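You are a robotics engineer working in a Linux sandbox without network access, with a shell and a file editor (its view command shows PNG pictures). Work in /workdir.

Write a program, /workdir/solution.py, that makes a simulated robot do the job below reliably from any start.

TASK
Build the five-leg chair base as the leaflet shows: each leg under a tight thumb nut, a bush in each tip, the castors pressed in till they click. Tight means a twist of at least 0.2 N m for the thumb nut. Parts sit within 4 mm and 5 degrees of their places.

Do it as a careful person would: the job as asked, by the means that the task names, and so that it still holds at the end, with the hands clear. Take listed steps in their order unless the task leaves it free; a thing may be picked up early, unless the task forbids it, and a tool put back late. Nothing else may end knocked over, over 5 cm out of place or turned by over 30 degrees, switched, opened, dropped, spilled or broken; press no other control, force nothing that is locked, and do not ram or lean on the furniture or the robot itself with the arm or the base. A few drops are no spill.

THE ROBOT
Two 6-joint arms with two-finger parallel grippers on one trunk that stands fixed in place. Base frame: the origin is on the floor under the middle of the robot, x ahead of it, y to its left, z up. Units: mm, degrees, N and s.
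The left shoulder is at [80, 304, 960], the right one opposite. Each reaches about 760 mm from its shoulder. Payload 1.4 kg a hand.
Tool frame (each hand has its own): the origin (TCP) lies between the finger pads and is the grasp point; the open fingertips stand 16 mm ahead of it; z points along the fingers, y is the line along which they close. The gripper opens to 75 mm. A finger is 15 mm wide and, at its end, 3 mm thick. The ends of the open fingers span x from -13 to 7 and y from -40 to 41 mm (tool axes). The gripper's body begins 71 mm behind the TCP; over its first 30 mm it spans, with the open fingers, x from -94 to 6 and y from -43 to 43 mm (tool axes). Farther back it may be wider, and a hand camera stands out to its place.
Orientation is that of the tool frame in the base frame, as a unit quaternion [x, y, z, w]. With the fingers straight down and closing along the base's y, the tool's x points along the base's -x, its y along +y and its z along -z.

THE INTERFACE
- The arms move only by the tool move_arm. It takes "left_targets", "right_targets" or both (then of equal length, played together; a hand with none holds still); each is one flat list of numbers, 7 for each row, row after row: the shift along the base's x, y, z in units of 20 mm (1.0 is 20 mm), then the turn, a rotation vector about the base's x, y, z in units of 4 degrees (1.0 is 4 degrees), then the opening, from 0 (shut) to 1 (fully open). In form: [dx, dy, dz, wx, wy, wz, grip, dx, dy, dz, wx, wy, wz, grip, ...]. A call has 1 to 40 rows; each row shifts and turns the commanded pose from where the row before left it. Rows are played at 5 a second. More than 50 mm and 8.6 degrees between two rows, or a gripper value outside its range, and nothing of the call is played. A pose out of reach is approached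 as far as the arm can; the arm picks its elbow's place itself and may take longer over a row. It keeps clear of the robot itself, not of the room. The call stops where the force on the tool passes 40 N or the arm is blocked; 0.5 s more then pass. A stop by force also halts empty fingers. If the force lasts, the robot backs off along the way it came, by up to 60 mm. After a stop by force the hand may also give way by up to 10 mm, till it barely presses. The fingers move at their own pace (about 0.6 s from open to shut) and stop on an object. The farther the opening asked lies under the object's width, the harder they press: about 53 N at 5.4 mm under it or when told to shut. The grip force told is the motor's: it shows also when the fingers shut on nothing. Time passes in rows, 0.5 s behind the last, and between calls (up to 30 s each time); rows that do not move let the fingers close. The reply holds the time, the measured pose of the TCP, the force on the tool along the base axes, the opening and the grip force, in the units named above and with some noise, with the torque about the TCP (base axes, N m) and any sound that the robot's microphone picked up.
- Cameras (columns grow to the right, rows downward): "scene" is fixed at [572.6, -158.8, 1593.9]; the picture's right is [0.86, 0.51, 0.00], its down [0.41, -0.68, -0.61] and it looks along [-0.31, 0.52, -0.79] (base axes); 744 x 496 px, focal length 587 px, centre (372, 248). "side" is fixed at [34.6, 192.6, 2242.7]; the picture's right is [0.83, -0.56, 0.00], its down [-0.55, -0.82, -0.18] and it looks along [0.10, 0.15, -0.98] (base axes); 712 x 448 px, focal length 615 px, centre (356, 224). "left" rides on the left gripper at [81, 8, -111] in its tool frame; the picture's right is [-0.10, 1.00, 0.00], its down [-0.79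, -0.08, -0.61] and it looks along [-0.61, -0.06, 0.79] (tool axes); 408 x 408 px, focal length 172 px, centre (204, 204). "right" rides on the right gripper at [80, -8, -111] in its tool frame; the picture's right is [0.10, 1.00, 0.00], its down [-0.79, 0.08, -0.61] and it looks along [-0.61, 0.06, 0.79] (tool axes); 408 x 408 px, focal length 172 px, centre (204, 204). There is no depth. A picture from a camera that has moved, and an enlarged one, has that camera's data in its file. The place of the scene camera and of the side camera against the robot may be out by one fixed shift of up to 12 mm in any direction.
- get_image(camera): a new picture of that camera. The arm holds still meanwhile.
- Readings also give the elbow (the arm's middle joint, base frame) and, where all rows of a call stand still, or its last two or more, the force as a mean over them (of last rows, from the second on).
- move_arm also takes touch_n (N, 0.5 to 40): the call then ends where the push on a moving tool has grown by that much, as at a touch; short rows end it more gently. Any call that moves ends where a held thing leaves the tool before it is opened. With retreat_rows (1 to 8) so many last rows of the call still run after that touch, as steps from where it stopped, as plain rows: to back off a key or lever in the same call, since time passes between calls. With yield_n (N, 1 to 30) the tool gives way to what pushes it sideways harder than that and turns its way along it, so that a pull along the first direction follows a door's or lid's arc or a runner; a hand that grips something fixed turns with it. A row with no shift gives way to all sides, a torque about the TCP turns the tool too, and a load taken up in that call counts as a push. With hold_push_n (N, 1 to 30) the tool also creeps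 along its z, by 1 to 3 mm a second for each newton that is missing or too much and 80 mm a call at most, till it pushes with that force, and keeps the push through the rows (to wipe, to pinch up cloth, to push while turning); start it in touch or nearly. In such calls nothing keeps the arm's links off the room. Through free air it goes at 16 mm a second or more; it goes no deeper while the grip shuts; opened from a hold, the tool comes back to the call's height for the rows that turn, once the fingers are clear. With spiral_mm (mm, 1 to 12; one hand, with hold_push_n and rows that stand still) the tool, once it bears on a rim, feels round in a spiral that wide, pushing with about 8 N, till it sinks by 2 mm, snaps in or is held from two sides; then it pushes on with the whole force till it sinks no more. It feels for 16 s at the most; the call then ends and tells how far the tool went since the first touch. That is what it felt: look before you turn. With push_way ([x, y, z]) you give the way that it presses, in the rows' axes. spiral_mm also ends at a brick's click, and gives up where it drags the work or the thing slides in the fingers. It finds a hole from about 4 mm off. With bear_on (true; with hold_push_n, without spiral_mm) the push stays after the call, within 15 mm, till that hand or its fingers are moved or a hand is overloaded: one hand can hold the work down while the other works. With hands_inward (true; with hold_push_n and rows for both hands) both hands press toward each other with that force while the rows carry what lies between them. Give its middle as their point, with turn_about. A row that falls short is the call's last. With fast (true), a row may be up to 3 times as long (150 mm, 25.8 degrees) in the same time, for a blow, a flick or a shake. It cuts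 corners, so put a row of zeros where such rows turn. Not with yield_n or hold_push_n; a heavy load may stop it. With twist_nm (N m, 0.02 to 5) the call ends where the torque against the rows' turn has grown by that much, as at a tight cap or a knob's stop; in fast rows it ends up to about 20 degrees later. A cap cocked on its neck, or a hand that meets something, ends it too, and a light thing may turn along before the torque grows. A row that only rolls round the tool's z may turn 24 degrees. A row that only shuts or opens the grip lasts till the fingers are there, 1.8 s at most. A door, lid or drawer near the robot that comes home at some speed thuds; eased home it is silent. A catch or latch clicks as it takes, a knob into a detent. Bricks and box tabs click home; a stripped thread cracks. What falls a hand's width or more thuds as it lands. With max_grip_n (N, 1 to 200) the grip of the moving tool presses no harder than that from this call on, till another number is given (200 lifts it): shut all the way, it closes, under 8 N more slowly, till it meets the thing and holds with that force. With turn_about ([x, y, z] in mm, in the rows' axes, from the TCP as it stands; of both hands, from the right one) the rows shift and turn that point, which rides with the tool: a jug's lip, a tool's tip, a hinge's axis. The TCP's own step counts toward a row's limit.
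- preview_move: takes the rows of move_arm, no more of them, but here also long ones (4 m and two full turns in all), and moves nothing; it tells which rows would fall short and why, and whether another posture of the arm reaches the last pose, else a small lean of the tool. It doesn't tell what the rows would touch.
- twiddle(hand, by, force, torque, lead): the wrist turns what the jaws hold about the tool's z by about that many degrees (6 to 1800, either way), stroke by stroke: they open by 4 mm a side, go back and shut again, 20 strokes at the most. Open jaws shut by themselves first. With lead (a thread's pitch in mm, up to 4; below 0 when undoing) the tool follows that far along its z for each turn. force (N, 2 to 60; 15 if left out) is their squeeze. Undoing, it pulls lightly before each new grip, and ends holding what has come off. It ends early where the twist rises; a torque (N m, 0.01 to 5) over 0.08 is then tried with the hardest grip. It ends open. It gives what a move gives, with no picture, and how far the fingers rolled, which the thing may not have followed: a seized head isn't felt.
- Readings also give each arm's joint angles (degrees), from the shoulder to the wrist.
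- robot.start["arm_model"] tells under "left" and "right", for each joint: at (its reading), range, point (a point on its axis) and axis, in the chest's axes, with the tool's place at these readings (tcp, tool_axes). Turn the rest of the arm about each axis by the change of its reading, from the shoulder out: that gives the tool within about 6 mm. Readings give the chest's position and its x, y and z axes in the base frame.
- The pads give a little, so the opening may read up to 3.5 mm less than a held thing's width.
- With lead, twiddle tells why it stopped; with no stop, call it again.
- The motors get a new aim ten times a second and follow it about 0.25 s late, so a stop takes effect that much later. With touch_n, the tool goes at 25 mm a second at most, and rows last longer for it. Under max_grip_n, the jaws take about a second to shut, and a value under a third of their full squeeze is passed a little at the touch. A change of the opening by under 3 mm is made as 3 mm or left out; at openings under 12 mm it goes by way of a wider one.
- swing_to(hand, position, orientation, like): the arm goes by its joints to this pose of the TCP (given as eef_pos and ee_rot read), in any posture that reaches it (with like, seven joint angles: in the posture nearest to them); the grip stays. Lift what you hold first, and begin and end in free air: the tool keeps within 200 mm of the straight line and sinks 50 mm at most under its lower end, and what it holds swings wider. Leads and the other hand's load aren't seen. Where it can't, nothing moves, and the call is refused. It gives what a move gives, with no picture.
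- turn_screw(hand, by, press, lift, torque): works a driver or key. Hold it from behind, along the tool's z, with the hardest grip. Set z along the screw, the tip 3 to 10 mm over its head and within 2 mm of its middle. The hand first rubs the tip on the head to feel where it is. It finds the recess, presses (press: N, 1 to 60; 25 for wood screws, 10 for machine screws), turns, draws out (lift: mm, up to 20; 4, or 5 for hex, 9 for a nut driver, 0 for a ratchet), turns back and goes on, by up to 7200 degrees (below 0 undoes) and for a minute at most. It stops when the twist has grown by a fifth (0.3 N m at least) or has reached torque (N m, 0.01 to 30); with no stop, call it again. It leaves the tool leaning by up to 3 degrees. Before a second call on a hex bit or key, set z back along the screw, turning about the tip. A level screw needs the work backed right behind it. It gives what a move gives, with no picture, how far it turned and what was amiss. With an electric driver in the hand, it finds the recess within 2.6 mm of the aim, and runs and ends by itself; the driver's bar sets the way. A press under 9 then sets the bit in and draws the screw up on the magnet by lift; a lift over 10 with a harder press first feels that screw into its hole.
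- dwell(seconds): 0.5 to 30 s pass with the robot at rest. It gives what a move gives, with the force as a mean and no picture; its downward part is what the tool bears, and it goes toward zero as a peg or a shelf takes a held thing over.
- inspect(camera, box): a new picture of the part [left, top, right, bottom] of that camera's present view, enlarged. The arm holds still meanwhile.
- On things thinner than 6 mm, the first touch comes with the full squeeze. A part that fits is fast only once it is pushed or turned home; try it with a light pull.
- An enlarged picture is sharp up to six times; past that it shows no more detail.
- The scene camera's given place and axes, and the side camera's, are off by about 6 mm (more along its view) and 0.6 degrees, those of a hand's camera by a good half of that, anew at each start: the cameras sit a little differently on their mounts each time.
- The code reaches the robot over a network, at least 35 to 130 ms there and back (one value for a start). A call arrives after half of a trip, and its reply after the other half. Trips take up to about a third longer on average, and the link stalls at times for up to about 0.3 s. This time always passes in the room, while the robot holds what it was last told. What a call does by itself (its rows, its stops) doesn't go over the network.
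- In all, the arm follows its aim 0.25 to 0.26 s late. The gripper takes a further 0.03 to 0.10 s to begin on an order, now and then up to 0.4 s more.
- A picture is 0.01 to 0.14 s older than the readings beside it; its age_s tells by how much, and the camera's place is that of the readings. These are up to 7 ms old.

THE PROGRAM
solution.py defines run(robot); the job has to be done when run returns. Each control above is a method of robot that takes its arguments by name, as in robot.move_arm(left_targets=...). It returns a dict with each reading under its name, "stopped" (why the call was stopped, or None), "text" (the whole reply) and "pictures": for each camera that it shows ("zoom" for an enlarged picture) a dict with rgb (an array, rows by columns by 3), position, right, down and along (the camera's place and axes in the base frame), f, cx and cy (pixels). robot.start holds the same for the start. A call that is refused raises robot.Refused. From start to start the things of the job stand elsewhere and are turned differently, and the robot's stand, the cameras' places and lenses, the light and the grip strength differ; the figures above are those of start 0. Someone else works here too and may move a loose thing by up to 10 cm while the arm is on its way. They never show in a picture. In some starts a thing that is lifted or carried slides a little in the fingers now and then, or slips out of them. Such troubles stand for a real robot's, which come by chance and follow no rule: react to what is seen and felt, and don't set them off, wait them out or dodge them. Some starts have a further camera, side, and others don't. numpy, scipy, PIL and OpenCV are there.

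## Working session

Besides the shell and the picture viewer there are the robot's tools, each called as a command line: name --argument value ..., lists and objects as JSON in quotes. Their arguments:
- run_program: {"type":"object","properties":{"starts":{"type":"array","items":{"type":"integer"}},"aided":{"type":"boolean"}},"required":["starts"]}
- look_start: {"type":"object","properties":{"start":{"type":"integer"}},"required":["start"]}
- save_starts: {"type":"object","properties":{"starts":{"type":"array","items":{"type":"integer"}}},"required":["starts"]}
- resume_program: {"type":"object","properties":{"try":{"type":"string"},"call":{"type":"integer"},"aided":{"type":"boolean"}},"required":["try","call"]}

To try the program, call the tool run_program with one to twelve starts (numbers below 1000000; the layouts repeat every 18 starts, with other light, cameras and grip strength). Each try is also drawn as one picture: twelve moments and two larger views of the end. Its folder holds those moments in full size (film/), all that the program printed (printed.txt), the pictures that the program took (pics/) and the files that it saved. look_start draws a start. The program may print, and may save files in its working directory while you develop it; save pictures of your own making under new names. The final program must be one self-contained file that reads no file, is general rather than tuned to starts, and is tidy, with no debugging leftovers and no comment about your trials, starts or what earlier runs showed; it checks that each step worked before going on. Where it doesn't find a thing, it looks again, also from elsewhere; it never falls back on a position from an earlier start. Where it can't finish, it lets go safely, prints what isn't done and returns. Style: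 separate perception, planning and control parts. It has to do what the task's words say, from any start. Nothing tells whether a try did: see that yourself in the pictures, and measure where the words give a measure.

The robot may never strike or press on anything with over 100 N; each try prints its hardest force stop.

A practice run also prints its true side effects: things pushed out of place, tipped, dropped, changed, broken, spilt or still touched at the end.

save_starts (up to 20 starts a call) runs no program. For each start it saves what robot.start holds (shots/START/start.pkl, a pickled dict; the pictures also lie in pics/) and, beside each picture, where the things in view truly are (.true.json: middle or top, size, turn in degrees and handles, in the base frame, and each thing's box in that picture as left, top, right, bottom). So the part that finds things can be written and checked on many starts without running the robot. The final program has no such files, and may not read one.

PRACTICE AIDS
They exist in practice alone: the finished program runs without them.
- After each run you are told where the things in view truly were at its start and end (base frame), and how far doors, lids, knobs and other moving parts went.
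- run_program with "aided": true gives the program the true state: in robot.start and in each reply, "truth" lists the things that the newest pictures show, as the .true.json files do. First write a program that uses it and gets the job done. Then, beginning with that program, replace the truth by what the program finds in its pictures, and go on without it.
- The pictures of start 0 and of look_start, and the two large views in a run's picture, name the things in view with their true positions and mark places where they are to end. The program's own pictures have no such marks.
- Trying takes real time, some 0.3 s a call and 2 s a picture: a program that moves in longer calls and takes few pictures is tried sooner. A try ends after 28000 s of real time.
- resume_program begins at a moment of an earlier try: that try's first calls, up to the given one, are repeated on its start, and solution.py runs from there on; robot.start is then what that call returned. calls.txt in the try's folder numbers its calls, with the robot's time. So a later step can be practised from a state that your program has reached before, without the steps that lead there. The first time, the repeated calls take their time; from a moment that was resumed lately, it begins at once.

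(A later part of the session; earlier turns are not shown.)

```bash
cd /workdir && cat m/55_grasps.py
```

```text
# =============================================================================
# Planning: grasps, and the chain of picks and puts that brings a part to its seat
# =============================================================================

class Grasps:
    """Ways to pinch a kind of part: poses of the tool in its frame, all round some closing lines.

    A line is a frame whose y runs between the pads, the width there, how far ahead
    of the TCP it may lie between the fingers (the best first), and a cost.
    """

    PAD_MIDDLE = -1.5

    def __init__(self, kind, lines):
        rows = []
        for (frame, width, aheads, cost), flip in itertools.product(lines, (0, 180)):
            points = np.r_[finger_points(width + 4), hand_points("left", width + 4)]
            for rank, ahead in enumerate(aheads):
                pinch = np.array([self.PAD_MIDDLE, 0, ahead])
                poses = frame @ turn_y(np.arange(0, 360, 10.0)) @ turn_z(flip) @ shift(*-pinch)
                clear = ~inside(transform(poses, points), SHAPES[kind].solids, 1.4).any(1)
                rows += [(pose, pinch, width, cost + 1.2 * rank) for pose in poses[clear]]
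        self.poses, self.pinches, self.widths, self.costs = (np.array(column) for column in zip(*rows))


# A leg is best held near its hole, where a catch on the stud has no lever to turn it in the fingers.
GRASPS = {
    "leg": Grasps("leg", [(shift(-42, 0, 13.5), 24.8, (14,), 0)]
                  + [(shift(x, 0, 11) @ turn_x(roll), width, (11, 16), cost)
                     for x, cost in ((-20, 5), (10, 14), (40, 18)) for roll, width in ((0, 24.8), (90, 22))]),
    "nut": Grasps("nut", [(shift(z=11), 26.2, (9, 12, 14.5), 0), (shift(z=8), 26.2, (14.5,), 9)]),
    "bush": Grasps("bush", [(shift(z=19), 24.1, (9.5, 12.5), 0), (shift(z=6), 16.7, (11,), 3)]),
    "castor": Grasps("castor", [(shift(*CASTOR_AXLE), 48.6, (8, 15), 0),
                                (shift(*CASTOR_AXLE) @ shift(-14), 48.6, (8,), 1)]
                     + [(shift(*CASTOR_AXLE) @ shift(y=y) @ turn_y(-spin) @ turn_z(90), 50, (10,), 4)
                        for y in (-17, 17) for spin in (0, 47, -88)])}
RELEASE = {"leg": 6.0, "nut": 0.0, "bush": 8.0, "castor": 0.0}      # from this height a part drops home by itself
HOVER = {"leg": 9.0, "nut": 9.0, "bush": 26.0, "castor": 28.0}      # this far over the rim it leaves its seat in view
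STROKE = 95.0               # a nut is turned from this roll of the hand to its opposite
PRESSING_TILT = 43.0        # of the hand, at most
REGRASP_COST, FAIR, HOPELESS = 12.0, 30.0, 150.0


def hand_roll(side, tools):
    """How far tools that point down are turned from having the camera toward the shoulder."""
    return wrap(heading(-tools[..., :3, 0]) - heading(tools[..., :3, 3] - shoulder(side)))


def reach_costs(arm, tools):
    """How awkward tool poses are for the arm; infinite where it does not reach them."""
    joints = arm.errors.joints_for(tools)
    room = np.minimum(joints - JOINT_LOW, JOINT_HIGH - joints)
    strain = (np.maximum(1 - room / [10, 15, 28, 15, 35, 12], 0) ** 2).sum(-1)
    tilt, lean, elbow = angle_between(tools[..., :3, 2], -UP), joints[..., 4] - 90, joints[..., 2]
    stretch = 20 * np.maximum(1 - (elbow - JOINT_LOW[2]) / 30, 0) ** 2.5 + np.maximum(elbow - 135, 0) / 3
    stretch += sum(35 * (elbow < stall + 6) for stall in arm.stalls)
    stretch += np.maximum(joints[..., 0] - 60, 0)       # across the trunk
    return np.where((room >= 0).all(-1), 3 * strain + stretch + (tilt / 40) ** 2 + (lean / 50) ** 2, np.inf)


def headroom_costs(arm, tools, height):
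    """How ill the arm can take the tool straight up by that height and move it finely there."""
    tools = shift(z=height) @ tools
    return reach_costs(arm, tools) + 0.8 * np.maximum(52 - arm.errors.joints_for(tools)[..., 2], 0)


def clearance_costs(side, tools, opening, relief):
    """How cramped the hand is at tool poses; infinite where it would touch something."""
    fingers, hand = finger_points(opening), hand_points(side, opening)
    costs = np.where(relief.gap(tools, fingers, 2) > 1.2, 0.0, np.inf)
    for points, margin, height, cost in ((hand, 4, 3, np.inf), (fingers, 4, 2, 3), (fingers, 8, 2, 1),
                                         (hand, 8, 7, 4), (hand, 16, 12, 1.5)):
        left = np.flatnonzero(np.isfinite(costs))
        costs[left] += np.where(relief.gap(tools[left], points, margin) > height, 0, cost)
    return costs


def pose_costs(arm, tools, openings, relief):
    """The cost of putting the tool at each of any array of poses."""
    shape, openings = tools.shape[:-2], np.broadcast_to(openings, tools.shape[:-2]).ravel()
    tools, costs = tools.reshape(-1, 4, 4), np.full(len(openings), np.inf)
    near = np.flatnonzero((tools[:, 2, 2] < -0.37) & (length(tools[:, :3, 3] - shoulder(arm.side)) < 790))
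    for some in np.array_split(near, len(near) // 4000 + 1):
        costs[some] = reach_costs(arm, tools[some])
        some = some[np.isfinite(costs[some])]
        for opening in np.unique(openings[some]):
            alike = some[openings[some] == opening]
            costs[alike] += clearance_costs(arm.side, tools[alike], opening, relief)
        for mishap in arm.mishaps:
            costs[some] += 8 * (abs(tools[some] - mishap)[:, :2] < [0.35, 0.35, 0.35, 20]).all((1, 2))
    return costs.reshape(shape)


def pressing_costs(grasps):
    """How ill grasps of a castor suit a hard push along its stem; off the axle, the wheels roll out of the pinch."""
    levers = (transform(grasps, 8 * UP) - CASTOR_AXLE)[:, [0, 2]]
    return (angle_between(grasps[:, :3, 2], -UP) / 16) ** 2 + (length(levers) / 4.5) ** 2


def lookout(arm, point, distance, aside, relief):
    """A tool pose from which the hand's camera sees the point clear of the fingers, at an angle aside; or None."""
    slant, roll, share = grid(np.arange(-12, 55, 6.0), np.arange(-90, 91, 45.0), np.array([1, 0.85, 0.7]))
    tools = (shift(*point) @ turn_z(heading(point - shoulder(arm.side))) @ turn_y(-slant) @ turn_x(aside)
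             @ shift(z=distance * share) @ turn_z(roll) @ turn_y(12) @ FINGERS_DOWN @ shift(-80, 0, 111))
    costs = reach_costs(arm, tools) + (slant / 30) ** 2 + abs(roll) / 60 + 15 * (1 - share)
    costs[relief.gap(tools, np.r_[finger_points(FULL_OPENING), hand_points(arm.side, FULL_OPENING)], 25) < 20] = np.inf
    return tools[costs.argmin()] if np.isfinite(costs.min()) else None


def twins(part):
    """The poses that a part may be said to have: all those round its axis, if it is round."""
    if part.kind not in ROUND:
        return part.pose[None]
    upward = part.pose[2, :3]
    return part.pose @ turn_z(heading(upward) * (abs(upward[2]) < 0.9) + np.arange(0, 360, 15.0))


def free_spots(scene, relief, kind):
    """Places on the board with room round them: some that both arms reach, and some by the left one."""
    x, y = grid(*[np.arange(-half + 32, half - 31, 12.0) for half in BOARD_HALF])
    places = transform(scene.board.pose, np.c_[x, y, 0 * x])
    radii = np.array([length((places - shoulder(side))[:, :2]) for side in MIRROR])
    least = 36 if kind == "castor" else 24
    cramped = sum(relief.top(places, margin) > scene.level + 1 for margin in (least + 12, least + 28))
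    spots = []
    for remoteness, count in ((radii.max(0), 7 * (kind != "leg")), (abs(radii[0] - 380), 3 + 5 * (kind == "leg"))):
        ranks = np.where(relief.top(places, least) > scene.level + 1, np.inf, remoteness + 35 * cramped)
        for _ in range(count):
            if np.isfinite(ranks.min()):
                spots.append(places[ranks.argmin()])
                ranks[length(places - spots[-1]) < 40 + 30 * (kind == "leg")] = np.inf
    return spots


# For a kind and a way of lying: turns by which a part may be let go askew, to topple into that way.
TOPPLES = {**{("leg", way): [turn_x(-28), turn_x(28)] for way in (0, 1, 3)}, ("castor", 0): [turn_y(-32)],
           ("nut", 0): [turn_y(20)], ("nut", 1): [turn_y(12)], ("bush", 1): [turn_y(15), turn_y(30), turn_y(-20)]}


def stagings(scene, relief, kind, rests):
    """Poses in which a part can be put down, the numbers of the states they lead to, and which are askew."""
    shape, yaws, rows = SHAPES[kind], turn_z(np.arange(0, 360, 15.0)), []
    points = shape.edges(np.array([0, 0, 500.0]))[0][::3]
    for spot, number in itertools.product(free_spots(scene, relief, kind), rests):
        rest, first = RESTS[kind][number], len(rows)
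        poses = shift(*spot) @ yaws @ rest
        under = relief.top(transform(poses, points), 10)
        roomy = (under < scene.level + 1).all(1) & ((under < scene.level - 1).mean(1) < 0.15)
        for yaw, pose in zip(yaws[roomy], poses[roomy]):
            state = first if stands(kind, rest) else len(rows)
            rows.append((pose, state, False))
            for topple in TOPPLES.get((kind, number), []) * (len(rests) > 2):
                askew = topple @ rest
                askew[:3, 3] += transform(rest, MIDDLES[kind]) - transform(askew, MIDDLES[kind])
                askew[2, 3] += (8 if kind == "leg" else 3) - transform(askew, points)[:, 2].min()
                rows.append((shift(*spot) @ yaw @ askew, state, True))
    poses, states, askew = zip(*rows) if rows else ((), (), ())
    return np.reshape(poses, (-1, 4, 4)), np.array(states, int), np.array(askew, bool)


class Pick:
    """A planned pick: the tool's pose, the opening, and the part's pose in the tool frame once the pads bear."""

    def __init__(self, planner, cost, arm, part, pose, number, skew, opening):
        grasps = GRASPS[part.kind]
        self.planner, self.cost, self.arm, self.part, self.opening = planner, cost, arm, part, opening
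        self.pinch, self.width = grasps.pinches[number], grasps.widths[number]
        self.hold, self.twin = inverse(grasps.poses[number]), inverse(part.pose) @ pose
        self.tools = (pose @ grasps.poses[number] @ shift(*self.pinch) @ skew @ shift(*-self.pinch))[None]


class Planner:
    """Finds by value iteration what it costs to get a part of one kind from each grasp to an open seat.

    With no open seat the aim is only to get it out of the way. A wide planner also
    tries the unusual ways of lying. A part that has been begun stays in its seat.
    """

    # Turns of the hand about its x and z away from a true grasp; the part gives way to the pads.
    SKEWS = {False: ([0], [0]), True: ([-20, -12, 0, 12, 20], [-30, -15, 0, 15, 30])}

    def __init__(self, scene, arms, kind, places, wide=False, begun=False):
        self.scene, self.arms, self.kind, self.begun, self.relief = scene, arms, kind, begun, scene.relief()
        rests = range(0 if begun else len(RESTS[kind]) if wide else 1 + (kind == "castor"))
        self.crowded = self.relief.plus(scene.shunned)
        self.stagings, states, askew = stagings(scene, self.crowded, kind, rests)
        swivel = {"leg": 0, "castor": 180 if begun else 90}.get(kind, 180)
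        self.spins = np.arange(-swivel, swivel + 1, 15.0)
        self.places = np.repeat(places, len(self.spins)).tolist()
        self.seats = np.reshape([scene.seat(kind, place) @ turn_z(self.spins) for place in places], (-1, 4, 4))
        grasps = GRASPS[kind]
        self.retaking = self._retaking_costs(grasps) if kind == "castor" and not begun else None
        seat = {arm: self._seat_costs(arm, grasps.poses, grasps.widths).min(0, initial=np.inf) for arm in arms}
        put = {arm: self._put_costs(arm, self.stagings, grasps.poses, grasps.widths) for arm in arms}
        self.onward = np.full(len(states), np.inf if places else 0.0) + 10 * askew
        for _ in range(5):
            self.holding = {arm: np.minimum(seat[arm], (put[arm] + self.onward[:, None]).min(0, initial=np.inf))
                            + grasps.costs for arm in arms}
            if places:
                picks = np.min([(put[arm] + self.holding[arm]).min(1) for arm in arms], 0)
                values = np.full(len(states), np.inf)
                np.minimum.at(values, states[~askew], picks[~askew])
                self.onward = REGRASP_COST + values[states] + 10 * askew

    def _put_costs(self, arm, poses, grasps, widths):
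        return pose_costs(arm, shift(z=0.5) @ poses[..., None, :, :] @ grasps, widths + 16, self.relief)

    def _entry_costs(self, arm, grasps, widths):
        """The costs of having the hand at and over the seats: a row for each seat, a column for each grasp."""
        tools = self.seats[:, None] @ grasps
        costs = pose_costs(arm, shift(z=RELEASE[self.kind]) @ tools, widths + 10, self.relief)
        left = np.isfinite(costs)
        costs[left] += headroom_costs(arm, tools[left], ENTRY[self.kind] + HOVER[self.kind] + arm.LAST_STRETCH)
        costs += angle_between(abs(grasps[:, :3, 1]), np.array([0, 1.0, 0])) ** 2 / 20
        return costs + (angle_between(grasps[:, :3, 2], -UP) / 16) ** 2

    def _retaking_costs(self, grasps):
        """What it costs to take a castor anew in each of its seats, to swivel it outward and press it in."""
        best = np.inf
        for arm in self.arms:
            costs = self._entry_costs(arm, grasps.poses, grasps.widths).reshape(-1, len(self.spins), len(grasps.poses))
            best = np.minimum(best, (costs + costs[:, self.spins == 0] + pressing_costs(grasps.poses)).min(-1))
        return REGRASP_COST + np.minimum(0.6 * best, 80)[..., None]

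    def _seat_costs(self, arm, grasps, widths):
        costs = self._entry_costs(arm, grasps, widths)
        tilts, cameras = angle_between(grasps[:, :3, 2], -UP), transform(grasps, [80, 0, -111])
        if self.kind == "nut":
            costs[:, tilts > 6] = np.inf
            return costs + abs(hand_roll(arm.side, self.seats[:, None] @ grasps) - STROKE) / 25
        if self.kind != "castor":
            return costs + 3 * (self.kind == "leg") * (cameras[:, 0] > 0)
        spins = abs(self.spins[:, None])
        if self.begun:
            return costs + pressing_costs(grasps) + 25 * (spins > 0) + spins / 3
        # A castor that goes in with an odd grasp is taken anew to be pressed. The wheels must not hide its stem.
        costs = costs.reshape(-1, len(self.spins), len(grasps))
        odd = np.isinf(costs[:, self.spins == 0]) | (tilts > PRESSING_TILT)
        sight = heading((cameras - CASTOR_AXLE)[:, [2, 0]])
        costs += 25 * np.clip(np.minimum(sight + 18, 54 - sight) / 8, 0, 1) + spins / 25
        return (costs + np.where(odd, self.retaking, pressing_costs(grasps))).reshape(-1, len(grasps))

    def best_pick(self, part, skewed=False, relief=None):
        """The pick of this part that leads to a seat most cheaply, if there is one."""
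        grasps, poses, best = GRASPS[self.kind], twins(part), None
        leans, rolls = grid(*map(np.array, self.SKEWS[skewed]))
        skews, skew_costs = turn_x(leans) @ turn_z(rolls), (leans / 9) ** 2 + (rolls / 14) ** 2
        for arm, (spare, cost) in itertools.product(self.arms, ((18, 0), (11, 2.5))):
            tilts = angle_between((poses[:, None] @ grasps.poses)[..., :3, 2], -UP)
            twin, number = np.nonzero(np.isfinite(self.holding[arm]) & (tilts < 72))
            tools = poses[twin] @ grasps.poses[number] @ shift(*grasps.pinches[number].T)
            slant = 90 - angle_between(tools[:, :3, 1], UP)
            tools = tools[:, None] @ skews @ shift(*-grasps.pinches[number].T)[:, None]
            openings = grasps.widths[number] + spare
            costs = pose_costs(arm, tools, openings[:, None], relief or self.relief) + skew_costs + cost
            costs += (self.holding[arm][number] + (slant / 15) ** 2)[:, None]
            if self.kind == "castor" and part.pose[2, 2] > 0.95 and not self.begun:     # to be drawn out of the rack
                costs += headroom_costs(arm, tools, RACK_HEIGHT + 10)
            if costs.min(initial=np.inf) < (best.cost if best else HOPELESS):
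                row, column = np.unravel_index(costs.argmin(), costs.shape)
                best = Pick(self, costs.min(), arm, part, poses[twin[row]], number[row], skews[column], openings[row])
        return best

    def destination(self, arm):
        """Where the arm best takes what it holds: the place (None for the board) and the part's pose there."""
        grasp, width, drops = inverse(arm.hold)[None], np.array([arm.width]), np.array([[0], [2], [4.5]])
        poses = shift(z=drops) @ self.stagings
        put = self._put_costs(arm, poses, grasp, width)[..., 0] + np.minimum(self.onward, 1e3) + 3 * drops
        seat = self._seat_costs(arm, grasp, width)[:, 0]
        if seat.min(initial=np.inf) < put.min(initial=np.inf):
            return self.places[seat.argmin()], self.seats[seat.argmin()]
        return None, poses.reshape(-1, 4, 4)[put.argmin()] if np.isfinite(put).any() else self._any_way_down(arm)

    def _any_way_down(self, arm):
        """A pose just over the board, or over where it came from, for a part that lies oddly in the fingers."""
        spots = np.array([middle(arm.load), *free_spots(self.scene, self.crowded, self.kind)])
        number, tilt, roll = grid(np.arange(len(spots)), np.arange(0, 61, 15.0), np.arange(-105, 106, 15.0))
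        turns = turn_z(heading(spots[number] - shoulder(arm.side))) @ turn_y(-tilt) @ turn_z(roll) @ FINGERS_DOWN
        tools = shift(*(spots[number] - transform(turns @ arm.hold, MIDDLES[self.kind])).T) @ turns
        tools = np.r_[tools, [arm.load.pose @ inverse(arm.hold)]]
        points = np.r_[arm.points(), finger_points(arm.width + 16)]
        tools = shift(z=3 - self.relief.gap(tools, points, 5)) @ tools
        heights = transform(tools @ arm.hold, MIDDLES[self.kind])[:, 2]
        return tools[(reach_costs(arm, tools) + heights + 25 * (np.r_[number, 0] == 0)).argmin()] @ arm.hold


class Drag:
    """A planned pull with the shut fingers on a part that is too far off for a pinch; they bear on it with weight."""

    opening = 0.0
    NEEDLESS = 550.0        # nearer to a shoulder than this, no part is dragged

    def __init__(self, cost, arm, part, tools, weight):
        self.cost, self.arm, self.part, self.tools, self.weight = cost, arm, part, tools, weight


def plan_drag(arms, part, relief):
    """The drag that brings the part nearest to an arm, if there is one; the relief is without the part."""
    outline, centre, drag = part.points(), middle(part), None
    arm = min(arms, key=lambda arm: length(centre - shoulder(arm.side)))
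    away = (centre - shoulder(arm.side)) * [1, 1, 0]
    if length(away) < Drag.NEEDLESS:
        return None
    away = unit(away)
    rim = outline[(outline @ (UP + 0.4 * away)).argmax()]
    rim = np.r_[(centre + away * ((rim - centre) @ away))[:2], rim[2]]
    # The back of the lower finger hooks over the far rim; where that is out of reach, the tip bears short of it.
    tilt, side, past = grid(np.arange(36, 69, 1.0), np.array([-1, 1]), np.r_[2:11:2, -3:-16:-3])
    back, short = np.maximum(past, 0), np.maximum(-past, 0)
    tools = (shift(*rim) @ turn_z(heading(away)) @ shift(-short) @ turn_y(-tilt) @ turn_z(90 * side) @ FINGERS_DOWN
             @ shift(-Grasps.PAD_MIDDLE, -side * (3 + 0.16 * back), back - FINGERTIP))
    costs = pose_costs(arm, tools, 0.0, relief) + tilt / 4 + np.where(short, 25 + short, 40 / past)
    tools, weights, costs = (values[np.isfinite(costs)] for values in (tools, np.where(short, 4, 2), costs))
    for turn, distance in itertools.product(np.arange(-60, 61, 15.0), (20, 35, 50)):
        moves = np.linspace(0, -distance, 4)[:, None] * transform(turn_z(turn), away)
        if len(tools) and relief.top(outline + moves[1:, None], 3).max() < outline[:, 2].min() + 3:
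            paths = shift(*moves.T) @ tools[:, None]
            totals = costs + pose_costs(arm, paths[:, 1:], 0.0, relief).mean(1) + 0.4 * moves[-1] @ away
            if totals.min() < (drag.cost if drag else np.inf):
                drag = Drag(totals.min(), arm, part, paths[totals.argmin()], weights[totals.argmin()])
    return drag


def next_move(scene, planner, part, depth=0):
    """The pick of a part, or else what has to come first: a drag, or the pick of a part that is in the way."""
    arms, others = planner.arms, [other for other in scene.loose if other is not part]
    move = planner.best_pick(part, True)
    if move or depth > 2:
        return move
    wanted = planner.best_pick(part, True, scene.relief(without=others))
    drag = plan_drag(arms, part, scene.relief(without=[part]))
    if not wanted:
        wanted = plan_drag(arms, part, scene.relief(without=scene.loose))
        if drag and drag.cost < wanted.cost + 8:
            return drag
    if wanted:
        near = [other for other in others if length(other.position - part.position) < 300]
        clashing = [other for other in near if np.isinf(
            clearance_costs(wanted.arm.side, wanted.tools, wanted.opening, Relief(0.0).plus([other]))).any()]
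        for other in sorted(clashing or near, key=lambda other: length(other.position - part.position))[:2]:
            move = move or next_move(scene, Planner(scene, arms, other.kind, [], True), other, depth + 1)
    return move or drag


def obstructs(part, kind, seat):
    """Whether a loose part lies where one of this kind comes down to a seat."""
    solids = [solid for height in (0, 15, 30) for solid in Body(kind, shift(z=height) @ seat).solids()]
    return inside(part.points(), solids, 1).mean() > 0.02


def choose_move(scene, arms, kind, places):
    """What is best done next to fit a part of this kind at one of the places; the plain ways are tried first."""
    parts = scene.supply(kind)
    begun = [(part, place) for part in parts if (place := scene.place_under(kind, part.pose)) is not None]
    if begun:
        parts, places = [begun[0][0]], [begun[0][1]]
    for other in scene.loose:
        if not (begun and other in parts) and any(obstructs(other, kind, scene.seat(kind, place)) for place in places):
            if move := next_move(scene, Planner(scene, arms, other.kind, [], True), other):
                return move
    best = None
    for wide in (False, True):
        planner = Planner(scene, arms, kind, places, wide, bool(begun))
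        for skewed in (False, True):
            picks = [best] + [planner.best_pick(part, skewed) for part in parts]
            best = min(filter(None, picks), key=lambda pick: pick.cost, default=None)
            if best and (begun or best.cost < FAIR):
                return best
    if best:
        return best
    moves = (next_move(scene, planner, part) for part in parts)
    return next((move for move in moves if move), None)


# =============================================================================
# Planning: where the hub has to stand
# =============================================================================

def hub_costs(scene, hubs):
    """How ill each of these poses of the hub suits the work that is left, which is mostly the left arm's."""
    def over(values, limit):
        return np.maximum(values - limit, 0)

    foot = transform(scene.mount.pose, shoulder("left"))
    studs, sockets = (length((transform(hubs, transform(SPOKES, [radius, 0, 0])) - foot)[..., :2])
                      for radius in (STUD_RADIUS, SOCKET_RADIUS))
    no_nut, no_castor = (np.array([(kind, place) not in scene.fitted for place in PLACES])
                         for kind in ("nut", "castor"))
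    tipping = 0.5 * over(scene.overhangs(hubs), 8)
    costs = over(studs, 460) @ no_nut + (over(sockets, 565) + over(205, sockets) + tipping) @ no_castor
    wheels = transform(SPOKES, [(x, y, 0) for x in (150, 190, 230) for y in (-25, 0, 25)]).reshape(-1, 3)
    for margin, cost in ((4, 60), (12, 20), (22, 6)):
        costs += cost * (scene.ground.top(transform(hubs, wheels), margin) > scene.level + 58).any(1)
    return costs


def hub_goal(scene, gain):
    """The shift that brings the hub to a place better by that gain without sweeping anything along, or None."""
    moves = np.c_[(*grid(*[np.arange(-150, 151, 6.0)] * 2), np.zeros(51 ** 2))]
    moves = moves[(length(moves) == 0) | (length(moves) > 14)]
    costs = hub_costs(scene, shift(*moves.T) @ scene.hub.pose) + 0.05 * length(moves)
    others, outline = Relief(0.0).plus([scene.board, scene.leaflet, *scene.loose]), scene.hub.points()[::2]
    before = others.top(outline, 8) > scene.level + 3
    for share in (0.25, 0.5, 0.75, 1.0):
        touched = others.top(outline + share * moves[:, None], 8) > scene.level + 3
        costs += 8 * (touched & ~before).any(1)
    return moves[costs.argmin()] if costs[length(moves).argmin()] - costs.min() > gain else None


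def hub_grasp(scene, arm, way):
    """A tool pose and the width there for sliding the hub that way: at its ring or, once legs hide that, at a leg."""
    centre, legs = scene.hub.position, [scene.fitted["leg", place] for place in PLACES if ("nut", place) in scene.fast]
    if legs:
        grasps, width = GRASPS["leg"], 24.8
        tools = np.concatenate([leg.pose @ grasps.poses[grasps.widths == width] for leg in legs])
        costs = abs(np.cross(tools[:, :3, 3] - centre, unit(way))[:, 2]) / 8 + (tools[:, 2, 3] - centre[2]) / 2
    else:
        tilt, roll, height = grid(np.arange(0, 41, 4.0), np.arange(-30, 31, 6.0), np.arange(42, 47, 1.0))
        tools = (shift(*centre) @ shift(z=height) @ turn_z(heading(centre - shoulder(arm.side)) + roll)
                 @ turn_y(-tilt) @ FINGERS_DOWN @ shift(-Grasps.PAD_MIDDLE, 0, -12))
        costs, width = 2 * height + abs(roll) / 15, 59.0
    costs += pose_costs(arm, tools, width + 11, scene.relief()) + reach_costs(arm, shift(*way) @ tools)
    if np.isinf(costs.min()):
        raise Trouble("the hub cannot be reached")
    return tools[costs.argmin()], width
```

```bash
cd /workdir && cat dev.py; for s in 132 136 139 140 142; do echo == $s; cat runs/060_start$s/printed.txt | cut -c1-200 | head -50; done
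```

```text
import glob,pickle,numpy as np,cv2,os,json,sys
from PIL import Image
_src=''.join(open(f).read() for f in sorted(glob.glob('/workdir/m/*.py')))+'\n'+open('/workdir/devrun.py').read()
_f='/workdir/v/_all.py';open(_f,'w').write(_src)
exec(compile(_src,_f,'exec'))
P=print
def save(ims,name='a',gamma=1,cols=99):
    rows=[side_by_side(ims[k:k+cols]) for k in range(0,len(ims),cols)];w=max(r.shape[1] for r in rows)
    im=np.vstack([np.pad(r,((0,0),(0,w-r.shape[1]),(0,0))) for r in rows])
    Image.fromarray((255*(im/255.)**gamma).astype(np.uint8)).save(f'/workdir/v/{name}.png')
def rundir(start,run='*'): return sorted(glob.glob(f'/workdir/runs/{run}_start{start}'))[-1]
def loadlog(run): return pickle.load(open(run+'/log.pkl','rb'))
def rd(f): return np.array(Image.open(f).convert('RGB'))
def truth_of(s):
    T={}
    for f in glob.glob(f'/workdir/shots/{s%18}/pics/*.true.json')+glob.glob(f'/workdir/shots/{s%18+18}/pics/*.true.json'):
        for t in json.load(open(f))['things']: T[(t['name'],tuple(t['centre']))]=t
    return list(T.values())
def start_of(s): return pickle.load(open(f'/workdir/shots/{s}/start.pkl','rb'))
_cams={}
def mkview(d):
    v=View(d,_cams.setdefault(d['pose'].tobytes(),Camera(d['pose'])));v.hidden=d['hidden'];return v
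def tiles_of(s):
    W,out=undump(sorted(glob.glob(f'/workdir/runs/*_start{s}/tiles.pkl'))[-1]);W.scene.settle();return W,out
_idx={};_logs={}
def pic(run,n):
    d=f'/workdir/runs/{run}'
    if run not in _idx:
        _logs[run]=loadlog(d);_idx[run]=[(f,json.load(open(f))) for f in glob.glob(d+'/pics/*.json') if 'true' not in f]
    base=0 if _logs[run][0][2]['time_s']<1 else min(int(f.split('ck_')[1][:-4]) for f in glob.glob(d+'/ck_*'))
    name,p=list(_logs[run][n-base][2]['pictures'].items())[0]
    f=min(_idx[run],key=lambda e:abs(np.array(e[1]['position'])-p['position']).sum()+abs(e[1]['f']-p['f'])+abs(e[1]['cx']-p['cx'])+abs(e[1]['cy']-p['cy'])+50*abs(e[1].get('age_s',0)-p.get('age_s',0)))[0]
    return dict(p,rgb=rd(f[:-4]+'png'))
def job_before(run,n):
    k=max(k for k in(int(f.split('ck_')[1][:-4]) for f in glob.glob(f'/workdir/runs/{run}/ck_*')) if k<=n)
    J=undump(f'/workdir/runs/{run}/ck_{k}.pkl');J.scene.settle()
    for a in J.arms: a.__dict__.setdefault('mishaps',[]);a.__dict__.setdefault('stalls',[]);a.__dict__.setdefault('venture',None)
    J.scene.__dict__.setdefault('shunned',[])
    return J
def views_at(run,n,side='left',J=None):
    "the views of the observation that ended at call n, with the arm as it was"
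    J=J or job_before(run,n);pic(run,n);L=_logs[run];m=n
    base=0 if L[0][2]['time_s']<1 else min(int(f.split('ck_')[1][:-4]) for f in glob.glob(f'/workdir/runs/{run}/ck_*'))
    while L[m-base][0]!='get_image': m-=1
    side=L[m-base][1]['camera'];arm=J.shop.arms[side];k=m
    while 'left_eef_pos' not in L[k-base][2]: k-=1
    arm.take_readings(L[k-base][2]);arm.correction=np.eye(4)
    w=arm.view(pic(run,m));return J,arm,[w]+[arm.view(pic(run,k),w.camera) for k in range(m+1,n+1)]
def survey_views(run,n,J=None):
    "the views of the survey that ended at call n"
    J=J or job_before(run,n);pic(run,n);L=_logs[run];W=J.shop;m=n
    fixed=lambda k:L[k][0]=='inspect' and L[k][1]['camera'] not in MIRROR
    while not fixed(m): m-=1
    while fixed(m-1): m-=1
    views=[];wide=None
    for k in range(m-1,0,-1):
        if 'left_eef_pos' in L[k][2]: break
    for a in J.arms: a.take_readings(L[k][2])
    for k in range(m,n+1):
        name,arg,r=L[k]
        if name=='move_arm':
            for a in J.arms:
                q=a.joints;a.take_readings(r);a.sense=np.where(abs(a.joints-q)>.3,np.sign(a.joints-q),a.sense);a.correction=np.eye(4)
        elif fixed(k): views.append(W.fixed_view(arg['camera'],pic(run,k)))
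        elif name=='get_image':
            arm=W.arms[arg['camera']];wide=arm.view(pic(run,k));W.register(arm,[wide]);views.append(wide)
        elif name=='inspect': views[-1]=arm.view(pic(run,k),wide.camera)
    return J,views
== 132
trouble at 1653 s: the hand met something on its way down
trouble at 1677 s: the hand met something on its way down
trouble at 1756 s: the nut did not follow the fingers
trouble at 1806 s: the bush is not where it was
trouble at 2506 s: the bush does not sit at its place
trouble at 2831 s: the castor does not come up
trouble at 2882 s: the castor does not come up
trouble at 3042 s: the castor does not come up
not done: 1 of the 5 places lack their nut
not done: 1 of the 5 places lack their bush
not done: 1 of the 5 places lack their castor
== 136
trouble at 1996 s: the bush did not follow the fingers
not done: 1 of the 5 places lack their bush
not done: 1 of the 5 places lack their castor
== 139
trouble at 652 s: the hand met something on its way down
trouble at 2427 s: the bush does not sit at its place
trouble at 2559 s: the bush does not sit at its place
not done: 1 of the 5 places lack their nut
not done: 1 of the 5 places lack their bush
not done: 1 of the 5 places lack their castor
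== 140
trouble at 528 s: the leg is not where it was
trouble at 580 s: the left arm was stopped in row 10 (left hand): the force on the tool passed its limit at 40 N (the readings are from after the stop); the commanded pose is now the measured one
trouble at 1868 s: the bush is not where it was
trouble at 2174 s: the bush did not follow the fingers
trouble at 3167 s: the castor does not come up
trouble at 3290 s: the left arm was sent out of its reach
trouble at 3294 s: the left arm was sent out of its reach
trouble at 3298 s: the left arm was sent out of its reach
trouble at 3301 s: the left arm was sent out of its reach
trouble at 3305 s: the left arm was sent out of its reach
gave up: the hands do not get clear
not done: 1 of the 5 places lack their bush
not done: 2 of the 5 places lack their castor
== 142
trouble at 532 s: the leg does not sit at its place
trouble at 767 s: the nut slipped out of the fingers
trouble at 1664 s: the hand met something on its way down
trouble at 1942 s: the nut is not where it was
trouble at 1990 s: the nut is not where it was
trouble at 2032 s: the nut is not where it was
trouble at 2080 s: the nut is not where it was
trouble at 2127 s: the nut is not where it was
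trouble at 2173 s: the nut is not where it was
trouble at 2257 s: the nut is not where it was
trouble at 2303 s: the nut is not where it was
trouble at 2352 s: the nut is not where it was
trouble at 2401 s: the nut is not where it was
trouble at 2450 s: the nut is not where it was
trouble at 2496 s: the nut is not where it was
trouble at 2540 s: the nut is not where it was
trouble at 2585 s: the nut is not where it was
trouble at 2627 s: the nut is not where it was
trouble at 2673 s: the nut is not where it was
trouble at 2718 s: the nut is not where it was
trouble at 2762 s: the nut is not where it was
trouble at 2815 s: the hub is not where it was
trouble at 2828 s: the hand met something on its way down
trouble at 2856 s: the hand met something on its way down
trouble at 2872 s: the hand met something on its way down
trouble at 2893 s: the hand met something on its way down
gave up: the hands do not get clear
not done: 1 of the 5 places lack their nut
not done: 5 of the 5 places lack their bush
not done: 5 of the 5 places lack their castor
```

```bash
cd /workdir && ls runs/060_start136 runs/060_start136/film; ls runs/060_start136/pics | wc -l; ls runs/060_start136/pics | tail -8; tail -5 runs/060_start136/calls.txt | cut -c1-300; cat runs/060_start136/pics/$(ls runs/060_start136/pics | grep json | tail -1); nproc; free -g
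```

```text
runs/060_start136:
calls.txt
film
film.png
pics
printed.txt
solution.py

runs/060_start136/film:
00_0s.png
01_75s.png
02_184s.png
03_339s.png
04_671s.png
05_1040s.png
06_1431s.png
07_1957s.png
08_2604s.png
09_3043s.png
10_3560s.png
11_3985s.png
1760
992_left.json
992_left.png
993_zoom.json
993_zoom.png
997_right.json
997_right.png
998_zoom.json
998_zoom.png
1885 3947.5 s inspect
1886 3978.3 s swing_to
1887 3979.4 s move_arm
1888 3981.2 s move_arm
1889 3985.1 s move_arm
{"position": [534.4, -69.2, 977.7], "right": [0.9007, 0.2629, 0.3458], "down": [-0.1296, -0.5971, 0.7916], "along": [0.4146, -0.7579, -0.5038], "f": 299.6, "cx": 204.3, "cy": 338.7, "age_s": 0.049}2
               total        used        free      shared  buff/cache   available
Mem:               3           0           3           0           0           3
Swap:              0           0           0
```

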